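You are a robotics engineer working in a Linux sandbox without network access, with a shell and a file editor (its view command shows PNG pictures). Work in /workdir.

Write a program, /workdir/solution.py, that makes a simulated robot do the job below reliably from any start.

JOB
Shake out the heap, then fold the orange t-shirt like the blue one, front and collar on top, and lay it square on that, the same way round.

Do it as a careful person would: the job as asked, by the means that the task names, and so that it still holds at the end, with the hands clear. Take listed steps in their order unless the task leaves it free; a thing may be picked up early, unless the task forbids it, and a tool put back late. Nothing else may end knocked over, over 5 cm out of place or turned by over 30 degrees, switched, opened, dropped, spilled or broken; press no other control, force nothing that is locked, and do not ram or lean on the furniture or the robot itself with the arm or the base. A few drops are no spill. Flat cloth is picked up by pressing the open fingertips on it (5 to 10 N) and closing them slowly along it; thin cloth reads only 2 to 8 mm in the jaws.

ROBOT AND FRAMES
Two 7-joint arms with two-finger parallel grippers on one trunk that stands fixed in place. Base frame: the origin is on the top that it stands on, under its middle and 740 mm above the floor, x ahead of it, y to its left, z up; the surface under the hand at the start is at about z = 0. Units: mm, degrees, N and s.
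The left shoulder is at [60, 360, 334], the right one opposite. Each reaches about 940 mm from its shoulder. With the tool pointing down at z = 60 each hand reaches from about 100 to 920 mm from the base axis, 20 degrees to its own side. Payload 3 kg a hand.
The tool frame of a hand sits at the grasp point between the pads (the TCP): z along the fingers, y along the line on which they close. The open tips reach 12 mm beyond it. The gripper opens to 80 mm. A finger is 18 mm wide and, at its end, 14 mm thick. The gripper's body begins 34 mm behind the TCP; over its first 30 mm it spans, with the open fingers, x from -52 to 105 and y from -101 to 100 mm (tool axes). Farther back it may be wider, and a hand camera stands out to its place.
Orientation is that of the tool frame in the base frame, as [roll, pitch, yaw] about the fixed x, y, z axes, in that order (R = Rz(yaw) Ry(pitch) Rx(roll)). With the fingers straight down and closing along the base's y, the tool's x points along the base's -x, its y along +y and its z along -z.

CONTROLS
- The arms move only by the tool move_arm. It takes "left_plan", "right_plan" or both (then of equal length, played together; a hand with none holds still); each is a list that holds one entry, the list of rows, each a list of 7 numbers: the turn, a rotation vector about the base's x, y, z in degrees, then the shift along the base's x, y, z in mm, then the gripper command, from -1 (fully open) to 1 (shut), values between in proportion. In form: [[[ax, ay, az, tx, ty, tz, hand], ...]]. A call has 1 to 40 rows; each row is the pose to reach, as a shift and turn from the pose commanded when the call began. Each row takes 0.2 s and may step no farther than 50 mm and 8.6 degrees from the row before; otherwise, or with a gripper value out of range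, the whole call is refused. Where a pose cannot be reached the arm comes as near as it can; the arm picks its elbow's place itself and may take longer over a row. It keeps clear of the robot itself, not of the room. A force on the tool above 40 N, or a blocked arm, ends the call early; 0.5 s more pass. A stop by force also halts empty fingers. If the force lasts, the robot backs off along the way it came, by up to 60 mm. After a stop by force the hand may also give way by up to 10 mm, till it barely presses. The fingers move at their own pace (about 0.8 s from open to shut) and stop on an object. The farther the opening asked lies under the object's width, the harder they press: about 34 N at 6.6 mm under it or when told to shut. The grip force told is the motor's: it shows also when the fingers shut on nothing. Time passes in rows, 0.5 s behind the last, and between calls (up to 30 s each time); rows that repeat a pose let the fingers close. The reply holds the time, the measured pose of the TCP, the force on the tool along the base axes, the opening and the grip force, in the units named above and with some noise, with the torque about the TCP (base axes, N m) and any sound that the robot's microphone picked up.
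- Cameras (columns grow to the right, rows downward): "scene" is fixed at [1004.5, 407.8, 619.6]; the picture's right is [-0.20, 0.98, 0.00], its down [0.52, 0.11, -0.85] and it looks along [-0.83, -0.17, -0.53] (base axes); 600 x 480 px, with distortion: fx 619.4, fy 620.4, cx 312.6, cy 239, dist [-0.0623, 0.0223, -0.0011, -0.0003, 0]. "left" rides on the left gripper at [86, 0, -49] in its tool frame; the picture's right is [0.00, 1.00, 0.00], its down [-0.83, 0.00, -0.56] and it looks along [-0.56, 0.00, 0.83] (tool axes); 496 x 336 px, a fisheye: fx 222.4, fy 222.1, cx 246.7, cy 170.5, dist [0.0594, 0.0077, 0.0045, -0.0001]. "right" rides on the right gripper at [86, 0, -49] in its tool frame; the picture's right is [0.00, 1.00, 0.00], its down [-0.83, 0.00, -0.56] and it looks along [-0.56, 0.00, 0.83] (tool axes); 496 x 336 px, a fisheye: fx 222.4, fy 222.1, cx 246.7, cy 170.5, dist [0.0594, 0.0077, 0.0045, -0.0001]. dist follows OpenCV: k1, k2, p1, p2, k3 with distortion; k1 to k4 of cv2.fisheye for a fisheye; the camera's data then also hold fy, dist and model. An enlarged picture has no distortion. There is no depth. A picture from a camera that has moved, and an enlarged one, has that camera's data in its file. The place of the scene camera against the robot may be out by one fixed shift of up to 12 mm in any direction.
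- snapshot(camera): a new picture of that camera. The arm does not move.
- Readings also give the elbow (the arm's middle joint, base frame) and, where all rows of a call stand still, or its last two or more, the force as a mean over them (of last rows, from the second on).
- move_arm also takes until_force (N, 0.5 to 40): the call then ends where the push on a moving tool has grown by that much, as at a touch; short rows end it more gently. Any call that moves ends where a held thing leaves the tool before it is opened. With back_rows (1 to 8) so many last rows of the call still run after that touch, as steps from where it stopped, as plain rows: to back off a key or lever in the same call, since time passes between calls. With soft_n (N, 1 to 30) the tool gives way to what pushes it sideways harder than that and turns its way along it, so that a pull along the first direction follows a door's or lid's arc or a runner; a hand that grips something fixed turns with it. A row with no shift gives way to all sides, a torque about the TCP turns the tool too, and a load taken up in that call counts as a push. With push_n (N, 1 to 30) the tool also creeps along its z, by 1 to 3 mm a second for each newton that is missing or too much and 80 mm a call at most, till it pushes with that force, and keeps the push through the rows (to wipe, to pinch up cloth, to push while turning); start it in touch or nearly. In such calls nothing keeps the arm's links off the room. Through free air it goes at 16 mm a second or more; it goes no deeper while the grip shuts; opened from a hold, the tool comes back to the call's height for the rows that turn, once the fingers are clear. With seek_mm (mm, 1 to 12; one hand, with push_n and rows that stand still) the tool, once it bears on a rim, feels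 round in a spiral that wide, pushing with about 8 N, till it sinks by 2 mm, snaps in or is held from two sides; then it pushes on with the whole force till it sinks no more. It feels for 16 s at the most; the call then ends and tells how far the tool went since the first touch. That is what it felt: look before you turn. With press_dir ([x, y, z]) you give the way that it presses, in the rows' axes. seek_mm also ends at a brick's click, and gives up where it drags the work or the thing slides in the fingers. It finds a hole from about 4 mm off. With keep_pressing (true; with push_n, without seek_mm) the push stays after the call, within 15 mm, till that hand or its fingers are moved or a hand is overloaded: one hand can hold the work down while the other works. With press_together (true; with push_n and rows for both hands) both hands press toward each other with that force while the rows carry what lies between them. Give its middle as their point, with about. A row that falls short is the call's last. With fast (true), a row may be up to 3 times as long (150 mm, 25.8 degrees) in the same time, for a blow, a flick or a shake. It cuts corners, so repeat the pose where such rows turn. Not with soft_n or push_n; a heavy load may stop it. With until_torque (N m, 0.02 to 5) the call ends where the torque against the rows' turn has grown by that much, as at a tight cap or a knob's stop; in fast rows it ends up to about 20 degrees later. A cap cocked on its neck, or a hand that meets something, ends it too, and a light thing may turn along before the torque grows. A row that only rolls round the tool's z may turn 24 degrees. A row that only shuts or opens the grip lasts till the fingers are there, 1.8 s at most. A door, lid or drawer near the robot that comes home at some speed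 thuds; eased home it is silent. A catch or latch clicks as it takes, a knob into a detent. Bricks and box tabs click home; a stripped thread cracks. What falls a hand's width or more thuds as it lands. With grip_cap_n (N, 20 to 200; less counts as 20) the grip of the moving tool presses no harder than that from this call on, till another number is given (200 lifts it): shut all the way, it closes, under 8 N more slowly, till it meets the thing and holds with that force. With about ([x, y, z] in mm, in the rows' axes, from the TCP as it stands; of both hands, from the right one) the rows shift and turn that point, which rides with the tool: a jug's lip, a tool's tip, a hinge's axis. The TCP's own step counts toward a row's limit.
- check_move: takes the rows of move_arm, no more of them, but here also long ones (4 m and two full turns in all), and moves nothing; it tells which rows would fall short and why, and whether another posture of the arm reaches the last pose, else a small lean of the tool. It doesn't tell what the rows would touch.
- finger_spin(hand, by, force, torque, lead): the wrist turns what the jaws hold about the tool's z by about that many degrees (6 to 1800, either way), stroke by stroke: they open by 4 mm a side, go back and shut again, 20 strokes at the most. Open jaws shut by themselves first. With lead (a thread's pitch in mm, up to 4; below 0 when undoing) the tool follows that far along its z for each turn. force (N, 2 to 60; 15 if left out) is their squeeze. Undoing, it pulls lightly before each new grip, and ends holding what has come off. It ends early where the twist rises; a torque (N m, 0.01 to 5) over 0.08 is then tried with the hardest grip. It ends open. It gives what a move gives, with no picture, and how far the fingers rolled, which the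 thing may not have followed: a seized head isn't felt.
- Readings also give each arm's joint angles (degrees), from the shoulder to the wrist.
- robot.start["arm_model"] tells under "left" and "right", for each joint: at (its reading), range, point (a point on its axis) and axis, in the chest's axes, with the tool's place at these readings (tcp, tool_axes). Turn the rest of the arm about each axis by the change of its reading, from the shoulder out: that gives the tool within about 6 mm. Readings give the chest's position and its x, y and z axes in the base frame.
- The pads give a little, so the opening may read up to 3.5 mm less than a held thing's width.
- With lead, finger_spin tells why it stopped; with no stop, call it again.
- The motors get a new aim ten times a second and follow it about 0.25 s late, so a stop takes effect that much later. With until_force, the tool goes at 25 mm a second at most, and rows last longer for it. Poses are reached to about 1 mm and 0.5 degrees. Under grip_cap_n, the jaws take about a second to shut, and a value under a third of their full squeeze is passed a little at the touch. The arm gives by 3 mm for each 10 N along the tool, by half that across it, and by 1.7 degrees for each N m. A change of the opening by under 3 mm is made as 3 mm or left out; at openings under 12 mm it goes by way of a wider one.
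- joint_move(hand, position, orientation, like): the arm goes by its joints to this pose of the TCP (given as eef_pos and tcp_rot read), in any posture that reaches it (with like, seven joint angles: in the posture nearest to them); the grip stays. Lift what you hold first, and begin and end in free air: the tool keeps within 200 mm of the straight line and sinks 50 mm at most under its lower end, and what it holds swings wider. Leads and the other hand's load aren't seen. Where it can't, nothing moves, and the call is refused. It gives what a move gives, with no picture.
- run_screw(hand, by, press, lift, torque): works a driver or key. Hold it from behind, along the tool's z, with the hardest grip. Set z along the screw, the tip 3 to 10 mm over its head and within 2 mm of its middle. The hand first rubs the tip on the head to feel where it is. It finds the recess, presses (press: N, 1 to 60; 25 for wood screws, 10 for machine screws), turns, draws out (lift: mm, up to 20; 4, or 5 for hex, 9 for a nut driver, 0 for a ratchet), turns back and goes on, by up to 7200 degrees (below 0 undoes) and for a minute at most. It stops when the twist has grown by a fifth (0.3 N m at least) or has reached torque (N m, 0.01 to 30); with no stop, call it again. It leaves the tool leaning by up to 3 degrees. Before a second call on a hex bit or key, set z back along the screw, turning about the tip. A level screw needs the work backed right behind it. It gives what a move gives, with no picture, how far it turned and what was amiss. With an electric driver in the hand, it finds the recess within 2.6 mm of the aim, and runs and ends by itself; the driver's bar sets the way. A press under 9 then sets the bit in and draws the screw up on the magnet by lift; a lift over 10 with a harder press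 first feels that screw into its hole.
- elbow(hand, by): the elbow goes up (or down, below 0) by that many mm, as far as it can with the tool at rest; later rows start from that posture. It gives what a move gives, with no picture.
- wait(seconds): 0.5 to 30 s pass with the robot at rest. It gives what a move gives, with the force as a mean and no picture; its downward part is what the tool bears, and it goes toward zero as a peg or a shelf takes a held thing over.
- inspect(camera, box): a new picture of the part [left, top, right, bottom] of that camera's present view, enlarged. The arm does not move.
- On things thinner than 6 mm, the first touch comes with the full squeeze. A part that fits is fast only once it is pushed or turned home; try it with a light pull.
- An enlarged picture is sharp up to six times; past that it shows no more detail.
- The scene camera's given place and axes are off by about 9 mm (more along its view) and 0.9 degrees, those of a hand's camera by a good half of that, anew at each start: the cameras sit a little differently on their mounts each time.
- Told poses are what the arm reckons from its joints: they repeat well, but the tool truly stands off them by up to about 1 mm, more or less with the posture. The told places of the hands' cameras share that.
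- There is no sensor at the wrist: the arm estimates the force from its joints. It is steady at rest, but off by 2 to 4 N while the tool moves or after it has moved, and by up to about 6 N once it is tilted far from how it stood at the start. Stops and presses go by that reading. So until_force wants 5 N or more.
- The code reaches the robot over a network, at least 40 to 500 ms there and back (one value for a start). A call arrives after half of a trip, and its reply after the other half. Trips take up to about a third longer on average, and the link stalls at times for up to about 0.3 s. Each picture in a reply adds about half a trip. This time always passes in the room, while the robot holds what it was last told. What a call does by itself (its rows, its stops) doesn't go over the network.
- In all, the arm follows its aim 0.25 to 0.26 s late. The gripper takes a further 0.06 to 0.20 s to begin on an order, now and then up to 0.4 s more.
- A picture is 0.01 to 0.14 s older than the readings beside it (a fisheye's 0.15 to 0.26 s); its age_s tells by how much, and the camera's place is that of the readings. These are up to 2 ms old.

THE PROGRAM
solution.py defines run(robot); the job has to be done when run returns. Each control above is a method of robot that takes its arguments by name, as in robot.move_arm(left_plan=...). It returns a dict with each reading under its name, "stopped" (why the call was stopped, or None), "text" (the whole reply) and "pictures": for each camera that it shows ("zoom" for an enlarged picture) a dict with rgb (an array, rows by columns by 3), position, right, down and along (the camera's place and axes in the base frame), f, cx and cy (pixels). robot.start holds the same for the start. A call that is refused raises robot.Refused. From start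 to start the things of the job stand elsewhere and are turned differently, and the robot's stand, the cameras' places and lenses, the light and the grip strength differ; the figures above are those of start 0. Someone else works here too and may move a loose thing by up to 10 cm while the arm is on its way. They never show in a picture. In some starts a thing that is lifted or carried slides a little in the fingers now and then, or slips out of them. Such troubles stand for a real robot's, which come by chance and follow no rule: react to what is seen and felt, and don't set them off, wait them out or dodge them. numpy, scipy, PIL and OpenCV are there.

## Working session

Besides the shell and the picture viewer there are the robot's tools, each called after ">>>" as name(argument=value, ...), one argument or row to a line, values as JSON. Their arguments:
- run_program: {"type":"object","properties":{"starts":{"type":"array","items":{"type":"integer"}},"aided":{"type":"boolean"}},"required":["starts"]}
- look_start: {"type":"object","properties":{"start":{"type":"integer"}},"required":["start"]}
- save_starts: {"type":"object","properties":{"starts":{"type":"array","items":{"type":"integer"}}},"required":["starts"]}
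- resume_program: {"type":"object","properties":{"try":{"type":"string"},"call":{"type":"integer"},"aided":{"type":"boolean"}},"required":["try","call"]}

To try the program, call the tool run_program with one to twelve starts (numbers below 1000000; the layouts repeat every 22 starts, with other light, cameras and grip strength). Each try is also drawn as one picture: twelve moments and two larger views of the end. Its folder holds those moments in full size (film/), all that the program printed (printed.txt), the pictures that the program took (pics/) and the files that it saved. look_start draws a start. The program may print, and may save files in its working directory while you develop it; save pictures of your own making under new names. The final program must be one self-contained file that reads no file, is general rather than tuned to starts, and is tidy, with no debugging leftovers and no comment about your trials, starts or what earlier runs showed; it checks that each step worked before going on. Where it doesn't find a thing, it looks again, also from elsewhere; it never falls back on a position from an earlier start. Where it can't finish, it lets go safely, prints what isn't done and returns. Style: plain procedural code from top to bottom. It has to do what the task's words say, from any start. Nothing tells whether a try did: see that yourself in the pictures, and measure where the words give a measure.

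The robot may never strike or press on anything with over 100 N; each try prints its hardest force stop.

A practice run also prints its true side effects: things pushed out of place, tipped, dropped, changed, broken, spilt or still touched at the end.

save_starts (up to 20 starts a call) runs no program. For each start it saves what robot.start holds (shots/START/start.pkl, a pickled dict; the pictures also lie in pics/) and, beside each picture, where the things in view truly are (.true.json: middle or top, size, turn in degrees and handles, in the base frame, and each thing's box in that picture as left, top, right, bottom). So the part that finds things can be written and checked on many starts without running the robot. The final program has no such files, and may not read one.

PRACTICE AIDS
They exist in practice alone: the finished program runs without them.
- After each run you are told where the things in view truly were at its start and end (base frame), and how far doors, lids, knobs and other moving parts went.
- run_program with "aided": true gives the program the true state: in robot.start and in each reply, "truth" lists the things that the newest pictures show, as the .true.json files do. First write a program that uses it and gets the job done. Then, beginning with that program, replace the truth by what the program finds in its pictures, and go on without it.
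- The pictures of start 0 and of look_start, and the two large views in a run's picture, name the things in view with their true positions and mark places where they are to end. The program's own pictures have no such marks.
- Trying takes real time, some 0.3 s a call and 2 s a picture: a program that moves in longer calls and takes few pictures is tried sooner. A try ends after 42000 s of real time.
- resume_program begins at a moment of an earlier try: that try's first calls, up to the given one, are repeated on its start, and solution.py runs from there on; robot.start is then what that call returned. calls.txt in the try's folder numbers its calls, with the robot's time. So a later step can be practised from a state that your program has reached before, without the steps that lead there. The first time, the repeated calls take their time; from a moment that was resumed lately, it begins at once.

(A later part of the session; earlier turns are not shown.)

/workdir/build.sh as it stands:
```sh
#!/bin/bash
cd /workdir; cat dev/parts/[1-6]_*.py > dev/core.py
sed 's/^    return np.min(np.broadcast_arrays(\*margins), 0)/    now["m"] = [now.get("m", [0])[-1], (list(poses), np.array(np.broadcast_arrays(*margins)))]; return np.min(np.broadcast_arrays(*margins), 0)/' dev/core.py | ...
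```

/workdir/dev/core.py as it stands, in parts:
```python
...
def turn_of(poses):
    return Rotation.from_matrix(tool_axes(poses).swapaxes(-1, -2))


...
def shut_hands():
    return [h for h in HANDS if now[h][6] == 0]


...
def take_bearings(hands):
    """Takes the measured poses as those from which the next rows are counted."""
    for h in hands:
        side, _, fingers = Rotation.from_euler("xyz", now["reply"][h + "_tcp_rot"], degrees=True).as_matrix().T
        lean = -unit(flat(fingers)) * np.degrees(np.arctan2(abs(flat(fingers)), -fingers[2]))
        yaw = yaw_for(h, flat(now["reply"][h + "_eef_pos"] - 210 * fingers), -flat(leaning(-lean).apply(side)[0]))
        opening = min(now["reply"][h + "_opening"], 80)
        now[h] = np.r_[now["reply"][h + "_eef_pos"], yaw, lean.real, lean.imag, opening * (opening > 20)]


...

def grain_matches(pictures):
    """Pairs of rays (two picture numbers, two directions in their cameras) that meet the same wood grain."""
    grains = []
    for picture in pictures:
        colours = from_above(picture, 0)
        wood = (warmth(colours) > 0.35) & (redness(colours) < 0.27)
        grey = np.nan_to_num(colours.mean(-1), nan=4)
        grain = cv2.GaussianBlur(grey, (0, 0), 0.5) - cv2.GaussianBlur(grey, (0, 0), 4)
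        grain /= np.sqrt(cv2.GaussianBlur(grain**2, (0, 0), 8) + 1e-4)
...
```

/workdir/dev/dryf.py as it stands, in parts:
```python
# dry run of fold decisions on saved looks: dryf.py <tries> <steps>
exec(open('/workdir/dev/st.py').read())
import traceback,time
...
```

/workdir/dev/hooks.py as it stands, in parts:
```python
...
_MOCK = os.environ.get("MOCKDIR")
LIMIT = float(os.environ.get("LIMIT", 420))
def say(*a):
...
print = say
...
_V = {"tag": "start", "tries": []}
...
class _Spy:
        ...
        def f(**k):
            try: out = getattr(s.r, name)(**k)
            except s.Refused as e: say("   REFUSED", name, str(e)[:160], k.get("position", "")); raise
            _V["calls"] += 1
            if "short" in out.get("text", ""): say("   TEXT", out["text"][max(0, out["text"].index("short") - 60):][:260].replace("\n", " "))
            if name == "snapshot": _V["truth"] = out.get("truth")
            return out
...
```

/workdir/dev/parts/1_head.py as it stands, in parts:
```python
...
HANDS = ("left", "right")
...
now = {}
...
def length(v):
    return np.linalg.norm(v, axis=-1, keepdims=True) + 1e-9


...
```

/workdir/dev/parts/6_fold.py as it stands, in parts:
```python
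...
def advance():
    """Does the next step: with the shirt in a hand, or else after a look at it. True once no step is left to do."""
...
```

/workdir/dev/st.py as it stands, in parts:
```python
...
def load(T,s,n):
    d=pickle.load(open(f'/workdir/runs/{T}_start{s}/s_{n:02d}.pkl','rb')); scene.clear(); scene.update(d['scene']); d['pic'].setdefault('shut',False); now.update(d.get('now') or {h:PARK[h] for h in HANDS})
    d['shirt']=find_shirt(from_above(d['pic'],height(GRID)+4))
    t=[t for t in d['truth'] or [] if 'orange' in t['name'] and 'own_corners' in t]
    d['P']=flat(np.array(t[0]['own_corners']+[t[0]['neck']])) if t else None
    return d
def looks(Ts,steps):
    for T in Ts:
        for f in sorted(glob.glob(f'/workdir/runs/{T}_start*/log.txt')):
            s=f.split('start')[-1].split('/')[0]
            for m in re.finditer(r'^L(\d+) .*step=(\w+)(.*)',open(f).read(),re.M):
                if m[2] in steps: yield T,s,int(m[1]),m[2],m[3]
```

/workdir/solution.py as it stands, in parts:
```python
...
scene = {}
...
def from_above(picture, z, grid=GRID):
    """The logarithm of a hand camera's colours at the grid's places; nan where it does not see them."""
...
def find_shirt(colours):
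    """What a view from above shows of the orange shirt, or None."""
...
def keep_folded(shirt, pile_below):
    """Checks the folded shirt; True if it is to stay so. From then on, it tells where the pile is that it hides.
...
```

```bash
cd /workdir && cat dev/dryf.py | head -40; cat > dev/t25.py <<'EOF'
# smoke test: one advance() from every saved look, against a dummy robot
exec(open('/workdir/dev/st.py').read())
import traceback,warnings,time
warnings.simplefilter('error')
class R:
    class Refused(Exception): pass
    def rep():
        r={'stopped':None,'time':100}
        for h in HANDS: r.update({h+'_eef_pos':P[h][0].copy(),h+'_opening':max(P[h][2],4),h+'_tcp_rot':P[h][1].as_euler('xyz',degrees=True)})
        return r
    def move_arm(fast=False,until_force=None,**pl):
        for k,rows in pl.items():
            h=k[:-5]; rows=np.array(rows[0]); assert 1<=len(rows)<=40 and abs(rows[:,6]).max()<=1
            d=np.diff(np.vstack([np.zeros(7),rows]),axis=0); r=Rotation.from_rotvec(np.vstack([np.zeros(3),rows[:,:3]]),degrees=True)
            assert length(d[:,3:6]).max()<=50*(1+2*fast) and np.degrees((r[1:]*r[:-1].inv()).magnitude()).max()<=8.6*(1+2*fast)
            P[h]=[P[h][0]+rows[-1,3:6],r[-1]*P[h][1],40*(1-rows[-1,6])]
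        return R.rep()
    def joint_move(hand,position,like,orientation): P[hand][:2]=np.array(position),Rotation.from_euler('xyz',orientation,degrees=True); return R.rep()
    def wait(seconds): return R.rep()
    def snapshot(camera): return {'pictures':{camera:PIC[camera] if len(shut_hands())==2 else d['pic']}}
corrected=lambda p:p
CALLS=[]
for name in 'fold_side fold_corner fold_hem turn_over take_tip take_sleeve lay_by_hem lay_by_tips lay_in_line push_pile keep_folded'.split():
    def w(f,name):
        def g(*a,**k): CALLS.append(name); return f(*a,**k)
        return g
    globals()[name]=w(globals()[name],name)
for T,s,n,step,rest in looks(sys.argv[1].split(','),('start','line','tips','hem','sleeve','corner','half','folded','pushed')):
    if len(sys.argv)>2 and s not in sys.argv[2].split(','): continue
    d=load(T,s,n); CALLS.clear()
    PIC=dict(zip(HANDS,pickle.load(open(sorted(glob.glob(f'/workdir/runs/{T}_start{s}/m_*.pkl'))[0],'rb'))['pics']))
    P={h:[now[h][:3].copy(),turn_of(now[h]),now[h][6]] for h in HANDS}; now.update(robot=R,reply=R.rep(),dice=np.random.default_rng(0))
    try: r=advance()
    except RuntimeError as e: r=e
    except Exception: r=traceback.format_exc()[-500:]
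    print(s,n,step,*CALLS,'->',r)
EOF
time python3 dev/t25.py 068 1257,1264,1268,1271
```

```text
# dry run of fold decisions on saved looks: dryf.py <tries> <steps>
exec(open('/workdir/dev/st.py').read())
import traceback,time
LOG=[]
def go(ways,*a,**k):
    LOG.append(f'go {room(rows_through(rows_through(ways,45),48),now).min():.0f}')
    for h,w in ways.items(): now[h]=np.array(w,ndmin=2)[-1]
def pinch(grips,o,inward=0,*a): LOG.append(' '.join(f'{h[0]}{g[:6].round().astype(int).tolist()}' for h,g in grips.items())+f' room {pinch_room(grips,o,inward):.0f}'); now.update({h:descent(h,g,0,inward,[0])[0] for h,g in grips.items()})
view_of=let_go=check_hold=lift=follow_pile=lambda *a,**k: None
snap=lambda h: []
for T,s,n,st,rest in looks(sys.argv[1].split(','),sys.argv[2].split(',')):
    d=load(T,s,n); sh=d['shirt']; LOG.clear(); now.update({h:PARK[h].copy() for h in HANDS}); t=time.time()
    if sh is None: continue
    try:
        if st=='hem':
            fr=top_of(sh,d['last'])[0]; now.update({h:PARK[h].copy() for h in HANDS}); scene.update(lay=('face down',fr))
        scene['folds']=scene['corners']=0; LOG.append(str(fold(sh,scene['lay'][1])))
    except RuntimeError as e: LOG.append('!! '+str(e))
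    print(T,s,n,st,' | '.join(LOG),f'{time.time()-t:.1f}s')
1257 1 start push_pile -> False
1257 2 pushed push_pile -> False
1257 3 pushed push_pile take_tip -> False
1257 4 line lay_in_line lay_by_tips -> None
1257 7 tips push_pile lay_by_hem -> False
1257 8 hem fold_side -> False
1257 9 sleeve fold_side -> False
1257 10 sleeve fold_hem -> False
1257 11 half turn_over -> False
folding it anew: a part of it sticks out
1257 12 folded keep_folded take_tip -> False
1257 13 pushed keep_folded push_pile -> False
1257 14 pushed keep_folded push_pile -> False
1264 1 start push_pile -> False
1264 2 pushed push_pile take_tip -> False
1264 3 line lay_in_line lay_by_tips -> None
1264 5 tips push_pile lay_by_hem -> False
1264 6 hem fold_side -> False
1264 7 sleeve fold_side -> False
1264 8 sleeve fold_hem -> False
1264 9 half turn_over -> False
folding it anew: its collar is out of place; it lies off the pile's edges
1264 10 folded keep_folded take_tip -> False
1268 1 start push_pile -> False
1268 2 pushed push_pile take_tip -> False
1268 3 line lay_in_line lay_by_tips lay_by_tips lay_by_tips lay_by_tips -> None
1268 6 tips push_pile lay_by_hem -> False
1268 7 hem take_sleeve -> None
1268 8 sleeve fold_side -> False
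1268 9 sleeve fold_side -> False
1268 10 sleeve take_tip -> False
1268 11 line lay_in_line lay_by_tips lay_by_tips lay_by_tips lay_by_tips -> None
1268 14 tips push_pile lay_by_hem -> False
1268 15 hem fold_side -> False
1268 16 sleeve fold_side -> False
1268 17 sleeve fold_hem -> False
1268 18 half turn_over -> False
1271 1 start take_tip -> False
1271 2 line lay_in_line lay_by_tips lay_by_tips lay_by_tips lay_by_tips -> None
1271 5 tips push_pile -> False
1271 6 pushed push_pile -> False
1271 7 pushed push_pile lay_by_hem -> False
1271 8 hem fold_side -> False
1271 9 sleeve fold_side -> False
1271 10 sleeve fold_hem -> False
1271 11 half turn_over -> False
folding it anew: its collar is out of place; it lies askew; it lies off the pile's edges
1271 12 folded keep_folded take_tip -> FalseException ignored in: <_io.FileIO name='/workdir/runs/068_start1255/log.txt' mode='rb' closefd=True>
Traceback (most recent call last):
  File "<string>", line 18, in looks
ResourceWarning: unclosed file <_io.TextIOWrapper name='/workdir/runs/068_start1255/log.txt' mode='r' encoding='UTF-8'>
Exception ignored in: <_io.FileIO name='/workdir/runs/068_start1257/log.txt' mode='rb' closefd=True>
Traceback (most recent call last):
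  File "<string>", line 18, in looks
ResourceWarning: unclosed file <_io.TextIOWrapper name='/workdir/runs/068_start1257/log.txt' mode='r' encoding='UTF-8'>
Exception ignored in: <_io.FileIO name='/workdir/runs/068_start1257/s_01.pkl' mode='rb' closefd=True>
Traceback (most recent call last):
  File "<string>", line 9, in load
ResourceWarning: unclosed file <_io.BufferedReader name='/workdir/runs/068_start1257/s_01.pkl'>
Exception ignored in: <_io.FileIO name='/workdir/runs/068_start1257/m_05.pkl' mode='rb' closefd=True>
Traceback (most recent call last):
  File "/workdir/dev/t25.py", line 31, in <module>
    PIC=dict(zip(HANDS,pickle.load(open(sorted(glob.glob(f'/workdir/runs/{T}_start{s}/m_*.pkl'))[0],'rb'))['pics']))
ResourceWarning: unclosed file <_io.BufferedReader name='/workdir/runs/068_start1257/m_05.pkl'>
Exception ignored in: <_io.FileIO name='/workdir/runs/068_start1257/s_02.pkl' mode='rb' closefd=True>
Traceback (most recent call last):
  File "<string>", line 9, in load
ResourceWarning: unclosed file <_io.BufferedReader name='/workdir/runs/068_start1257/s_02.pkl'>
Exception ignored in: <_io.FileIO name='/workdir/runs/068_start1257/m_05.pkl' mode='rb' closefd=True>
Traceback (most recent call last):
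  File "/workdir/dev/t25.py", line 31, in <module>
    PIC=dict(zip(HANDS,pickle.load(open(sorted(glob.glob(f'/workdir/runs/{T}_start{s}/m_*.pkl'))[0],'rb'))['pics']))
ResourceWarning: unclosed file <_io.BufferedReader name='/workdir/runs/068_start1257/m_05.pkl'>
Exception ignored in: <_io.FileIO name='/workdir/runs/068_start1257/s_03.pkl' mode='rb' closefd=True>
Traceback (most recent call last):
  File "<string>", line 9, in load
ResourceWarning: unclosed file <_io.BufferedReader name='/workdir/runs/068_start1257/s_03.pkl'>
Exception ignored in: <_io.FileIO name='/workdir/runs/068_start1257/m_05.pkl' mode='rb' closefd=True>
Traceback (most recent call last):
  File "/workdir/dev/t25.py", line 31, in <module>
    PIC=dict(zip(HANDS,pickle.load(open(sorted(glob.glob(f'/workdir/runs/{T}_start{s}/m_*.pkl'))[0],'rb'))['pics']))
ResourceWarning: unclosed file <_io.BufferedReader name='/workdir/runs/068_start1257/m_05.pkl'>
Exception ignored in: <_io.FileIO name='/workdir/runs/068_start1257/s_04.pkl' mode='rb' closefd=True>
Traceback (most recent call last):
  File "<string>", line 9, in load
ResourceWarning: unclosed file <_io.BufferedReader name='/workdir/runs/068_start1257/s_04.pkl'>
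Exception ignored in: <_io.FileIO name='/workdir/runs/068_start1257/m_05.pkl' mode='rb' closefd=True>
Traceback (most recent call last):
  File "/workdir/dev/t25.py", line 31, in <module>
    PIC=dict(zip(HANDS,pickle.load(open(sorted(glob.glob(f'/workdir/runs/{T}_start{s}/m_*.pkl'))[0],'rb'))['pics']))
ResourceWarning: unclosed file <_io.BufferedReader name='/workdir/runs/068_start1257/m_05.pkl'>
Exception ignored in: <_io.FileIO name='/workdir/runs/068_start1257/s_07.pkl' mode='rb' closefd=True>
Traceback (most recent call last):
  File "<string>", line 9, in load
ResourceWarning: unclosed file <_io.BufferedReader name='/workdir/runs/068_start1257/s_07.pkl'>
Exception ignored in: <_io.FileIO name='/workdir/runs/068_start1257/m_05.pkl' mode='rb' closefd=True>
Traceback (most recent call last):
  File "/workdir/dev/t25.py", line 31, in <module>
    PIC=dict(zip(HANDS,pickle.load(open(sorted(glob.glob(f'/workdir/runs/{T}_start{s}/m_*.pkl'))[0],'rb'))['pics']))
ResourceWarning: unclosed file <_io.BufferedReader name='/workdir/runs/068_start1257/m_05.pkl'>
Exception ignored in: <_io.FileIO name='/workdir/runs/068_start1257/s_08.pkl' mode='rb' closefd=True>
Traceback (most recent call last):
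  File "<string>", line 9, in load
ResourceWarning: unclosed file <_io.BufferedReader name='/workdir/runs/068_start1257/s_08.pkl'>
Exception ignored in: <_io.FileIO name='/workdir/runs/068_start1257/m_05.pkl' mode='rb' closefd=True>
Traceback (most recent call last):
  File "/workdir/dev/t25.py", line 31, in <module>
    PIC=dict(zip(HANDS,pickle.load(open(sorted(glob.glob(f'/workdir/runs/{T}_start{s}/m_*.pkl'))[0],'rb'))['pics']))
ResourceWarning: unclosed file <_io.BufferedReader name='/workdir/runs/068_start1257/m_05.pkl'>
Exception ignored in: <_io.FileIO name='/workdir/runs/068_start1257/s_09.pkl' mode='rb' closefd=True>
Traceback (most recent call last):
  File "<string>", line 9, in load
ResourceWarning: unclosed file <_io.BufferedReader name='/workdir/runs/068_start1257/s_09.pkl'>
Exception ignored in: <_io.FileIO name='/workdir/runs/068_start1257/m_05.pkl' mode='rb' closefd=True>
Traceback (most recent call last):
  File "/workdir/dev/t25.py", line 31, in <module>
    PIC=dict(zip(HANDS,pickle.load(open(sorted(glob.glob(f'/workdir/runs/{T}_start{s}/m_*.pkl'))[0],'rb'))['pics']))
ResourceWarning: unclosed file <_io.BufferedReader name='/workdir/runs/068_start1257/m_05.pkl'>
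Exception ignored in: <_io.FileIO name='/workdir/runs/068_start1257/s_10.pkl' mode='rb' closefd=True>
Traceback (most recent call last):
  File "<string>", line 9, in load
ResourceWarning: unclosed file <_io.BufferedReader name='/workdir/runs/068_start1257/s_10.pkl'>
Exception ignored in: <_io.FileIO name='/workdir/runs/068_start1257/m_05.pkl' mode='rb' closefd=True>
Traceback (most recent call last):
  File "/workdir/dev/t25.py", line 31, in <module>
    PIC=dict(zip(HANDS,pickle.load(open(sorted(glob.glob(f'/workdir/runs/{T}_start{s}/m_*.pkl'))[0],'rb'))['pics']))
ResourceWarning: unclosed file <_io.BufferedReader name='/workdir/runs/068_start1257/m_05.pkl'>
Exception ignored in: <_io.FileIO name='/workdir/runs/068_start1257/s_11.pkl' mode='rb' closefd=True>
Traceback (most recent call last):
  File "<string>", line 9, in load
ResourceWarning: unclosed file <_io.BufferedReader name='/workdir/runs/068_start1257/s_11.pkl'>
Exception ignored in: <_io.FileIO name='/workdir/runs/068_start1257/m_05.pkl' mode='rb' closefd=True>
Traceback (most recent call last):
  File "/workdir/dev/t25.py", line 31, in <module>
    PIC=dict(zip(HANDS,pickle.load(open(sorted(glob.glob(f'/workdir/runs/{T}_start{s}/m_*.pkl'))[0],'rb'))['pics']))
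ResourceWarning: unclosed file <_io.BufferedReader name='/workdir/runs/068_start1257/m_05.pkl'>
Exception ignored in: <_io.FileIO name='/workdir/runs/068_start1257/s_12.pkl' mode='rb' closefd=True>
Traceback (most recent call last):
  File "<string>", line 9, in load
ResourceWarning: unclosed file <_io.BufferedReader name='/workdir/runs/068_start1257/s_12.pkl'>
Exception ignored in: <_io.FileIO name='/workdir/runs/068_start1257/m_05.pkl' mode='rb' closefd=True>
Traceback (most recent call last):
  File "/workdir/dev/t25.py", line 31, in <module>
    PIC=dict(zip(HANDS,pickle.load(open(sorted(glob.glob(f'/workdir/runs/{T}_start{s}/m_*.pkl'))[0],'rb'))['pics']))
ResourceWarning: unclosed file <_io.BufferedReader name='/workdir/runs/068_start1257/m_05.pkl'>
Exception ignored in: <_io.FileIO name='/workdir/runs/068_start1257/s_13.pkl' mode='rb' closefd=True>
Traceback (most recent call last):
  File "<string>", line 9, in load
ResourceWarning: unclosed file <_io.BufferedReader name='/workdir/runs/068_start1257/s_13.pkl'>
Exception ignored in: <_io.FileIO name='/workdir/runs/068_start1257/m_05.pkl' mode='rb' closefd=True>
Traceback (most recent call last):
  File "/workdir/dev/t25.py", line 31, in <module>
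    PIC=dict(zip(HANDS,pickle.load(open(sorted(glob.glob(f'/workdir/runs/{T}_start{s}/m_*.pkl'))[0],'rb'))['pics']))
ResourceWarning: unclosed file <_io.BufferedReader name='/workdir/runs/068_start1257/m_05.pkl'>
Exception ignored in: <_io.FileIO name='/workdir/runs/068_start1257/s_14.pkl' mode='rb' closefd=True>
Traceback (most recent call last):
  File "<string>", line 9, in load
ResourceWarning: unclosed file <_io.BufferedReader name='/workdir/runs/068_start1257/s_14.pkl'>
Exception ignored in: <_io.FileIO name='/workdir/runs/068_start1257/m_05.pkl' mode='rb' closefd=True>
Traceback (most recent call last):
  File "/workdir/dev/t25.py", line 31, in <module>
    PIC=dict(zip(HANDS,pickle.load(open(sorted(glob.glob(f'/workdir/runs/{T}_start{s}/m_*.pkl'))[0],'rb'))['pics']))
ResourceWarning: unclosed file <_io.BufferedReader name='/workdir/runs/068_start1257/m_05.pkl'>
Exception ignored in: <_io.FileIO name='/workdir/runs/068_start1259/log.txt' mode='rb' closefd=True>
Traceback (most recent call last):
  File "<string>", line 18, in looks
ResourceWarning: unclosed file <_io.TextIOWrapper name='/workdir/runs/068_start1259/log.txt' mode='r' encoding='UTF-8'>
Exception ignored in: <_io.FileIO name='/workdir/runs/068_start1261/log.txt' mode='rb' closefd=True>
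Traceback (most recent call last):
  File "<string>", line 18, in looks
ResourceWarning: unclosed file <_io.TextIOWrapper name='/workdir/runs/068_start1261/log.txt' mode='r' encoding='UTF-8'>
Exception ignored in: <_io.FileIO name='/workdir/runs/068_start1262/log.txt' mode='rb' closefd=True>
Traceback (most recent call last):
  File "<string>", line 18, in looks
ResourceWarning: unclosed file <_io.TextIOWrapper name='/workdir/runs/068_start1262/log.txt' mode='r' encoding='UTF-8'>
Exception ignored in: <_io.FileIO name='/workdir/runs/068_start1263/log.txt' mode='rb' closefd=True>
Traceback (most recent call last):
  File "<string>", line 18, in looks
ResourceWarning: unclosed file <_io.TextIOWrapper name='/workdir/runs/068_start1263/log.txt' mode='r' encoding='UTF-8'>
Exception ignored in: <_io.FileIO name='/workdir/runs/068_start1264/log.txt' mode='rb' closefd=True>
Traceback (most recent call last):
  File "<string>", line 18, in looks
ResourceWarning: unclosed file <_io.TextIOWrapper name='/workdir/runs/068_start1264/log.txt' mode='r' encoding='UTF-8'>
Exception ignored in: <_io.FileIO name='/workdir/runs/068_start1264/s_01.pkl' mode='rb' closefd=True>
Traceback (most recent call last):
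  File "<string>", line 9, in load
ResourceWarning: unclosed file <_io.BufferedReader name='/workdir/runs/068_start1264/s_01.pkl'>
Exception ignored in: <_io.FileIO name='/workdir/runs/068_start1264/m_04.pkl' mode='rb' closefd=True>
Traceback (most recent call last):
  File "/workdir/dev/t25.py", line 31, in <module>
    PIC=dict(zip(HANDS,pickle.load(open(sorted(glob.glob(f'/workdir/runs/{T}_start{s}/m_*.pkl'))[0],'rb'))['pics']))
ResourceWarning: unclosed file <_io.BufferedReader name='/workdir/runs/068_start1264/m_04.pkl'>
Exception ignored in: <_io.FileIO name='/workdir/runs/068_start1264/s_02.pkl' mode='rb' closefd=True>
Traceback (most recent call last):
  File "<string>", line 9, in load
ResourceWarning: unclosed file <_io.BufferedReader name='/workdir/runs/068_start1264/s_02.pkl'>
Exception ignored in: <_io.FileIO name='/workdir/runs/068_start1264/m_04.pkl' mode='rb' closefd=True>
Traceback (most recent call last):
  File "/workdir/dev/t25.py", line 31, in <module>
    PIC=dict(zip(HANDS,pickle.load(open(sorted(glob.glob(f'/workdir/runs/{T}_start{s}/m_*.pkl'))[0],'rb'))['pics']))
ResourceWarning: unclosed file <_io.BufferedReader name='/workdir/runs/068_start1264/m_04.pkl'>
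Exception ignored in: <_io.FileIO name='/workdir/runs/068_start1264/s_03.pkl' mode='rb' closefd=True>
Traceback (most recent call last):
  File "<string>", line 9, in load
ResourceWarning: unclosed file <_io.BufferedReader name='/workdir/runs/068_start1264/s_03.pkl'>
Exception ignored in: <_io.FileIO name='/workdir/runs/068_start1264/m_04.pkl' mode='rb' closefd=True>
Traceback (most recent call last):
  File "/workdir/dev/t25.py", line 31, in <module>
    PIC=dict(zip(HANDS,pickle.load(open(sorted(glob.glob(f'/workdir/runs/{T}_start{s}/m_*.pkl'))[0],'rb'))['pics']))
ResourceWarning: unclosed file <_io.BufferedReader name='/workdir/runs/068_start1264/m_04.pkl'>
Exception ignored in: <_io.FileIO name='/workdir/runs/068_start1264/s_05.pkl' mode='rb' closefd=True>
Traceback (most recent call last):
  File "<string>", line 9, in load
ResourceWarning: unclosed file <_io.BufferedReader name='/workdir/runs/068_start1264/s_05.pkl'>
Exception ignored in: <_io.FileIO name='/workdir/runs/068_start1264/m_04.pkl' mode='rb' closefd=True>
Traceback (most recent call last):
  File "/workdir/dev/t25.py", line 31, in <module>
    PIC=dict(zip(HANDS,pickle.load(open(sorted(glob.glob(f'/workdir/runs/{T}_start{s}/m_*.pkl'))[0],'rb'))['pics']))
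ResourceWarning: unclosed file <_io.BufferedReader name='/workdir/runs/068_start1264/m_04.pkl'>
Exception ignored in: <_io.FileIO name='/workdir/runs/068_start1264/s_06.pkl' mode='rb' closefd=True>
Traceback (most recent call last):
  File "<string>", line 9, in load
ResourceWarning: unclosed file <_io.BufferedReader name='/workdir/runs/068_start1264/s_06.pkl'>
Exception ignored in: <_io.FileIO name='/workdir/runs/068_start1264/m_04.pkl' mode='rb' closefd=True>
Traceback (most recent call last):
  File "/workdir/dev/t25.py", line 31, in <module>
    PIC=dict(zip(HANDS,pickle.load(open(sorted(glob.glob(f'/workdir/runs/{T}_start{s}/m_*.pkl'))[0],'rb'))['pics']))
ResourceWarning: unclosed file <_io.BufferedReader name='/workdir/runs/068_start1264/m_04.pkl'>
Exception ignored in: <_io.FileIO name='/workdir/runs/068_start1264/s_07.pkl' mode='rb' closefd=True>
< truncated lines 183-267 >
... call last):
  File "/workdir/dev/t25.py", line 31, in <module>
    PIC=dict(zip(HANDS,pickle.load(open(sorted(glob.glob(f'/workdir/runs/{T}_start{s}/m_*.pkl'))[0],'rb'))['pics']))
ResourceWarning: unclosed file <_io.BufferedReader name='/workdir/runs/068_start1268/m_04.pkl'>
Exception ignored in: <_io.FileIO name='/workdir/runs/068_start1268/s_08.pkl' mode='rb' closefd=True>
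Traceback (most recent call last):
  File "<string>", line 9, in load
ResourceWarning: unclosed file <_io.BufferedReader name='/workdir/runs/068_start1268/s_08.pkl'>
Exception ignored in: <_io.FileIO name='/workdir/runs/068_start1268/m_04.pkl' mode='rb' closefd=True>
Traceback (most recent call last):
  File "/workdir/dev/t25.py", line 31, in <module>
    PIC=dict(zip(HANDS,pickle.load(open(sorted(glob.glob(f'/workdir/runs/{T}_start{s}/m_*.pkl'))[0],'rb'))['pics']))
ResourceWarning: unclosed file <_io.BufferedReader name='/workdir/runs/068_start1268/m_04.pkl'>
Exception ignored in: <_io.FileIO name='/workdir/runs/068_start1268/s_09.pkl' mode='rb' closefd=True>
Traceback (most recent call last):
  File "<string>", line 9, in load
ResourceWarning: unclosed file <_io.BufferedReader name='/workdir/runs/068_start1268/s_09.pkl'>
Exception ignored in: <_io.FileIO name='/workdir/runs/068_start1268/m_04.pkl' mode='rb' closefd=True>
Traceback (most recent call last):
  File "/workdir/dev/t25.py", line 31, in <module>
    PIC=dict(zip(HANDS,pickle.load(open(sorted(glob.glob(f'/workdir/runs/{T}_start{s}/m_*.pkl'))[0],'rb'))['pics']))
ResourceWarning: unclosed file <_io.BufferedReader name='/workdir/runs/068_start1268/m_04.pkl'>
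Exception ignored in: <_io.FileIO name='/workdir/runs/068_start1268/s_10.pkl' mode='rb' closefd=True>
Traceback (most recent call last):
  File "<string>", line 9, in load
ResourceWarning: unclosed file <_io.BufferedReader name='/workdir/runs/068_start1268/s_10.pkl'>
Exception ignored in: <_io.FileIO name='/workdir/runs/068_start1268/m_04.pkl' mode='rb' closefd=True>
Traceback (most recent call last):
  File "/workdir/dev/t25.py", line 31, in <module>
    PIC=dict(zip(HANDS,pickle.load(open(sorted(glob.glob(f'/workdir/runs/{T}_start{s}/m_*.pkl'))[0],'rb'))['pics']))
ResourceWarning: unclosed file <_io.BufferedReader name='/workdir/runs/068_start1268/m_04.pkl'>
Exception ignored in: <_io.FileIO name='/workdir/runs/068_start1268/s_11.pkl' mode='rb' closefd=True>
Traceback (most recent call last):
  File "<string>", line 9, in load
ResourceWarning: unclosed file <_io.BufferedReader name='/workdir/runs/068_start1268/s_11.pkl'>
Exception ignored in: <_io.FileIO name='/workdir/runs/068_start1268/m_04.pkl' mode='rb' closefd=True>
Traceback (most recent call last):
  File "/workdir/dev/t25.py", line 31, in <module>
    PIC=dict(zip(HANDS,pickle.load(open(sorted(glob.glob(f'/workdir/runs/{T}_start{s}/m_*.pkl'))[0],'rb'))['pics']))
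ResourceWarning: unclosed file <_io.BufferedReader name='/workdir/runs/068_start1268/m_04.pkl'>
Exception ignored in: <_io.FileIO name='/workdir/runs/068_start1268/s_14.pkl' mode='rb' closefd=True>
Traceback (most recent call last):
  File "<string>", line 9, in load
ResourceWarning: unclosed file <_io.BufferedReader name='/workdir/runs/068_start1268/s_14.pkl'>
Exception ignored in: <_io.FileIO name='/workdir/runs/068_start1268/m_04.pkl' mode='rb' closefd=True>
Traceback (most recent call last):
  File "/workdir/dev/t25.py", line 31, in <module>
    PIC=dict(zip(HANDS,pickle.load(open(sorted(glob.glob(f'/workdir/runs/{T}_start{s}/m_*.pkl'))[0],'rb'))['pics']))
ResourceWarning: unclosed file <_io.BufferedReader name='/workdir/runs/068_start1268/m_04.pkl'>
Exception ignored in: <_io.FileIO name='/workdir/runs/068_start1268/s_15.pkl' mode='rb' closefd=True>
Traceback (most recent call last):
  File "<string>", line 9, in load
ResourceWarning: unclosed file <_io.BufferedReader name='/workdir/runs/068_start1268/s_15.pkl'>
Exception ignored in: <_io.FileIO name='/workdir/runs/068_start1268/m_04.pkl' mode='rb' closefd=True>
Traceback (most recent call last):
  File "/workdir/dev/t25.py", line 31, in <module>
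    PIC=dict(zip(HANDS,pickle.load(open(sorted(glob.glob(f'/workdir/runs/{T}_start{s}/m_*.pkl'))[0],'rb'))['pics']))
ResourceWarning: unclosed file <_io.BufferedReader name='/workdir/runs/068_start1268/m_04.pkl'>
Exception ignored in: <_io.FileIO name='/workdir/runs/068_start1268/s_16.pkl' mode='rb' closefd=True>
Traceback (most recent call last):
  File "<string>", line 9, in load
ResourceWarning: unclosed file <_io.BufferedReader name='/workdir/runs/068_start1268/s_16.pkl'>
Exception ignored in: <_io.FileIO name='/workdir/runs/068_start1268/m_04.pkl' mode='rb' closefd=True>
Traceback (most recent call last):
  File "/workdir/dev/t25.py", line 31, in <module>
    PIC=dict(zip(HANDS,pickle.load(open(sorted(glob.glob(f'/workdir/runs/{T}_start{s}/m_*.pkl'))[0],'rb'))['pics']))
ResourceWarning: unclosed file <_io.BufferedReader name='/workdir/runs/068_start1268/m_04.pkl'>
Exception ignored in: <_io.FileIO name='/workdir/runs/068_start1268/s_17.pkl' mode='rb' closefd=True>
Traceback (most recent call last):
  File "<string>", line 9, in load
ResourceWarning: unclosed file <_io.BufferedReader name='/workdir/runs/068_start1268/s_17.pkl'>
Exception ignored in: <_io.FileIO name='/workdir/runs/068_start1268/m_04.pkl' mode='rb' closefd=True>
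Traceback (most recent call last):
  File "/workdir/dev/t25.py", line 31, in <module>
    PIC=dict(zip(HANDS,pickle.load(open(sorted(glob.glob(f'/workdir/runs/{T}_start{s}/m_*.pkl'))[0],'rb'))['pics']))
ResourceWarning: unclosed file <_io.BufferedReader name='/workdir/runs/068_start1268/m_04.pkl'>
Exception ignored in: <_io.FileIO name='/workdir/runs/068_start1268/s_18.pkl' mode='rb' closefd=True>
Traceback (most recent call last):
  File "<string>", line 9, in load
ResourceWarning: unclosed file <_io.BufferedReader name='/workdir/runs/068_start1268/s_18.pkl'>
Exception ignored in: <_io.FileIO name='/workdir/runs/068_start1268/m_04.pkl' mode='rb' closefd=True>
Traceback (most recent call last):
  File "/workdir/dev/t25.py", line 31, in <module>
    PIC=dict(zip(HANDS,pickle.load(open(sorted(glob.glob(f'/workdir/runs/{T}_start{s}/m_*.pkl'))[0],'rb'))['pics']))
ResourceWarning: unclosed file <_io.BufferedReader name='/workdir/runs/068_start1268/m_04.pkl'>
Exception ignored in: <_io.FileIO name='/workdir/runs/068_start1271/log.txt' mode='rb' closefd=True>
Traceback (most recent call last):
  File "<string>", line 18, in looks
ResourceWarning: unclosed file <_io.TextIOWrapper name='/workdir/runs/068_start1271/log.txt' mode='r' encoding='UTF-8'>
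Exception ignored in: <_io.FileIO name='/workdir/runs/068_start1271/s_01.pkl' mode='rb' closefd=True>
Traceback (most recent call last):
  File "<string>", line 9, in load
ResourceWarning: unclosed file <_io.BufferedReader name='/workdir/runs/068_start1271/s_01.pkl'>
Exception ignored in: <_io.FileIO name='/workdir/runs/068_start1271/m_03.pkl' mode='rb' closefd=True>
Traceback (most recent call last):
  File "/workdir/dev/t25.py", line 31, in <module>
    PIC=dict(zip(HANDS,pickle.load(open(sorted(glob.glob(f'/workdir/runs/{T}_start{s}/m_*.pkl'))[0],'rb'))['pics']))
ResourceWarning: unclosed file <_io.BufferedReader name='/workdir/runs/068_start1271/m_03.pkl'>
Exception ignored in: <_io.FileIO name='/workdir/runs/068_start1271/s_02.pkl' mode='rb' closefd=True>
Traceback (most recent call last):
  File "<string>", line 9, in load
ResourceWarning: unclosed file <_io.BufferedReader name='/workdir/runs/068_start1271/s_02.pkl'>
Exception ignored in: <_io.FileIO name='/workdir/runs/068_start1271/m_03.pkl' mode='rb' closefd=True>
Traceback (most recent call last):
  File "/workdir/dev/t25.py", line 31, in <module>
    PIC=dict(zip(HANDS,pickle.load(open(sorted(glob.glob(f'/workdir/runs/{T}_start{s}/m_*.pkl'))[0],'rb'))['pics']))
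ResourceWarning: unclosed file <_io.BufferedReader name='/workdir/runs/068_start1271/m_03.pkl'>
Exception ignored in: <_io.FileIO name='/workdir/runs/068_start1271/s_05.pkl' mode='rb' closefd=True>
Traceback (most recent call last):
  File "<string>", line 9, in load
ResourceWarning: unclosed file <_io.BufferedReader name='/workdir/runs/068_start1271/s_05.pkl'>
Exception ignored in: <_io.FileIO name='/workdir/runs/068_start1271/m_03.pkl' mode='rb' closefd=True>
Traceback (most recent call last):
  File "/workdir/dev/t25.py", line 31, in <module>
    PIC=dict(zip(HANDS,pickle.load(open(sorted(glob.glob(f'/workdir/runs/{T}_start{s}/m_*.pkl'))[0],'rb'))['pics']))
ResourceWarning: unclosed file <_io.BufferedReader name='/workdir/runs/068_start1271/m_03.pkl'>
Exception ignored in: <_io.FileIO name='/workdir/runs/068_start1271/s_06.pkl' mode='rb' closefd=True>
Traceback (most recent call last):
  File "<string>", line 9, in load
ResourceWarning: unclosed file <_io.BufferedReader name='/workdir/runs/068_start1271/s_06.pkl'>
Exception ignored in: <_io.FileIO name='/workdir/runs/068_start1271/m_03.pkl' mode='rb' closefd=True>
Traceback (most recent call last):
  File "/workdir/dev/t25.py", line 31, in <module>
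    PIC=dict(zip(HANDS,pickle.load(open(sorted(glob.glob(f'/workdir/runs/{T}_start{s}/m_*.pkl'))[0],'rb'))['pics']))
ResourceWarning: unclosed file <_io.BufferedReader name='/workdir/runs/068_start1271/m_03.pkl'>
Exception ignored in: <_io.FileIO name='/workdir/runs/068_start1271/s_07.pkl' mode='rb' closefd=True>
Traceback (most recent call last):
  File "<string>", line 9, in load
ResourceWarning: unclosed file <_io.BufferedReader name='/workdir/runs/068_start1271/s_07.pkl'>
Exception ignored in: <_io.FileIO name='/workdir/runs/068_start1271/m_03.pkl' mode='rb' closefd=True>
Traceback (most recent call last):
  File "/workdir/dev/t25.py", line 31, in <module>
    PIC=dict(zip(HANDS,pickle.load(open(sorted(glob.glob(f'/workdir/runs/{T}_start{s}/m_*.pkl'))[0],'rb'))['pics']))
ResourceWarning: unclosed file <_io.BufferedReader name='/workdir/runs/068_start1271/m_03.pkl'>
Exception ignored in: <_io.FileIO name='/workdir/runs/068_start1271/s_08.pkl' mode='rb' closefd=True>
Traceback (most recent call last):
  File "<string>", line 9, in load
ResourceWarning: unclosed file <_io.BufferedReader name='/workdir/runs/068_start1271/s_08.pkl'>
Exception ignored in: <_io.FileIO name='/workdir/runs/068_start1271/m_03.pkl' mode='rb' closefd=True>
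Traceback (most recent call last):
  File "/workdir/dev/t25.py", line 31, in <module>
    PIC=dict(zip(HANDS,pickle.load(open(sorted(glob.glob(f'/workdir/runs/{T}_start{s}/m_*.pkl'))[0],'rb'))['pics']))
ResourceWarning: unclosed file <_io.BufferedReader name='/workdir/runs/068_start1271/m_03.pkl'>
Exception ignored in: <_io.FileIO name='/workdir/runs/068_start1271/s_09.pkl' mode='rb' closefd=True>
Traceback (most recent call last):
  File "<string>", line 9, in load
ResourceWarning: unclosed file <_io.BufferedReader name='/workdir/runs/068_start1271/s_09.pkl'>
Exception ignored in: <_io.FileIO name='/workdir/runs/068_start1271/m_03.pkl' mode='rb' closefd=True>
Traceback (most recent call last):
  File "/workdir/dev/t25.py", line 31, in <module>
    PIC=dict(zip(HANDS,pickle.load(open(sorted(glob.glob(f'/workdir/runs/{T}_start{s}/m_*.pkl'))[0],'rb'))['pics']))
ResourceWarning: unclosed file <_io.BufferedReader name='/workdir/runs/068_start1271/m_03.pkl'>
Exception ignored in: <_io.FileIO name='/workdir/runs/068_start1271/s_10.pkl' mode='rb' closefd=True>
Traceback (most recent call last):
  File "<string>", line 9, in load
ResourceWarning: unclosed file <_io.BufferedReader name='/workdir/runs/068_start1271/s_10.pkl'>
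Exception ignored in: <_io.FileIO name='/workdir/runs/068_start1271/m_03.pkl' mode='rb' closefd=True>
Traceback (most recent call last):
  File "/workdir/dev/t25.py", line 31, in <module>
    PIC=dict(zip(HANDS,pickle.load(open(sorted(glob.glob(f'/workdir/runs/{T}_start{s}/m_*.pkl'))[0],'rb'))['pics']))
ResourceWarning: unclosed file <_io.BufferedReader name='/workdir/runs/068_start1271/m_03.pkl'>
Exception ignored in: <_io.FileIO name='/workdir/runs/068_start1271/s_11.pkl' mode='rb' closefd=True>
Traceback (most recent call last):
  File "<string>", line 9, in load
ResourceWarning: unclosed file <_io.BufferedReader name='/workdir/runs/068_start1271/s_11.pkl'>
Exception ignored in: <_io.FileIO name='/workdir/runs/068_start1271/m_03.pkl' mode='rb' closefd=True>
Traceback (most recent call last):
  File "/workdir/dev/t25.py", line 31, in <module>
    PIC=dict(zip(HANDS,pickle.load(open(sorted(glob.glob(f'/workdir/runs/{T}_start{s}/m_*.pkl'))[0],'rb'))['pics']))
ResourceWarning: unclosed file <_io.BufferedReader name='/workdir/runs/068_start1271/m_03.pkl'>
Exception ignored in: <_io.FileIO name='/workdir/runs/068_start1271/s_12.pkl' mode='rb' closefd=True>
Traceback (most recent call last):
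  File "<string>", line 9, in load
ResourceWarning: unclosed file <_io.BufferedReader name='/workdir/runs/068_start1271/s_12.pkl'>
Exception ignored in: <_io.FileIO name='/workdir/runs/068_start1271/m_03.pkl' mode='rb' closefd=True>
Traceback (most recent call last):
  File "/workdir/dev/t25.py", line 31, in <module>
    PIC=dict(zip(HANDS,pickle.load(open(sorted(glob.glob(f'/workdir/runs/{T}_start{s}/m_*.pkl'))[0],'rb'))['pics']))
ResourceWarning: unclosed file <_io.BufferedReader name='/workdir/runs/068_start1271/m_03.pkl'>

real	0m26.463s
user	0m24.821s
sys	0m2.130s
```

```bash
cd /workdir && sed -i "s/warnings.simplefilter('error')/warnings.simplefilter('error',RuntimeWarning)/" dev/t25.py && sed -i 's/"LIMIT", 420/"LIMIT", 620/' dev/hooks.py && ./build.sh && grep -n "TILT\|ROUNDS\|off_target" solution.py; python3 - <<'EOF' 2>&1 | tail -5
import os,pickle
os.environ['MOCKDIR']='/tmp'; os.chdir('/tmp'); open('log.txt','w')
exec(open('/workdir/solution.py').read())
d=pickle.load(open('/workdir/runs/068_start1263/s_11.pkl','rb')); scene.update(d['scene']); now.update(d['now'],reply={'time':3}); _V['truth']=d['truth']
print(keep_folded(find_shirt(from_above(d['pic'],60)),None)); os.system('cut -c1-250 log.txt')
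EOF
```

```text
1462 dev/core.py
   folded OK size [193. 181.] jut [ 8. 10.  3. 12.] edges [-12.   6.   6.  -5.] at (-13,4)@3 print (-44,-2)
   true [[[76, 39, 49], [62, -14, 60], [-3, -2, 72], [0, 13, 53], [76, 10, 51], [-19, 3, 56]]] [([[-102, 59, 68], [-95, -70, 63], [69, -76, 52], [69, 81, 52]], 81.0, 0.25)] [([520.0, 99.0, 30.0], 133.0)] (514,97)@-137
True
```

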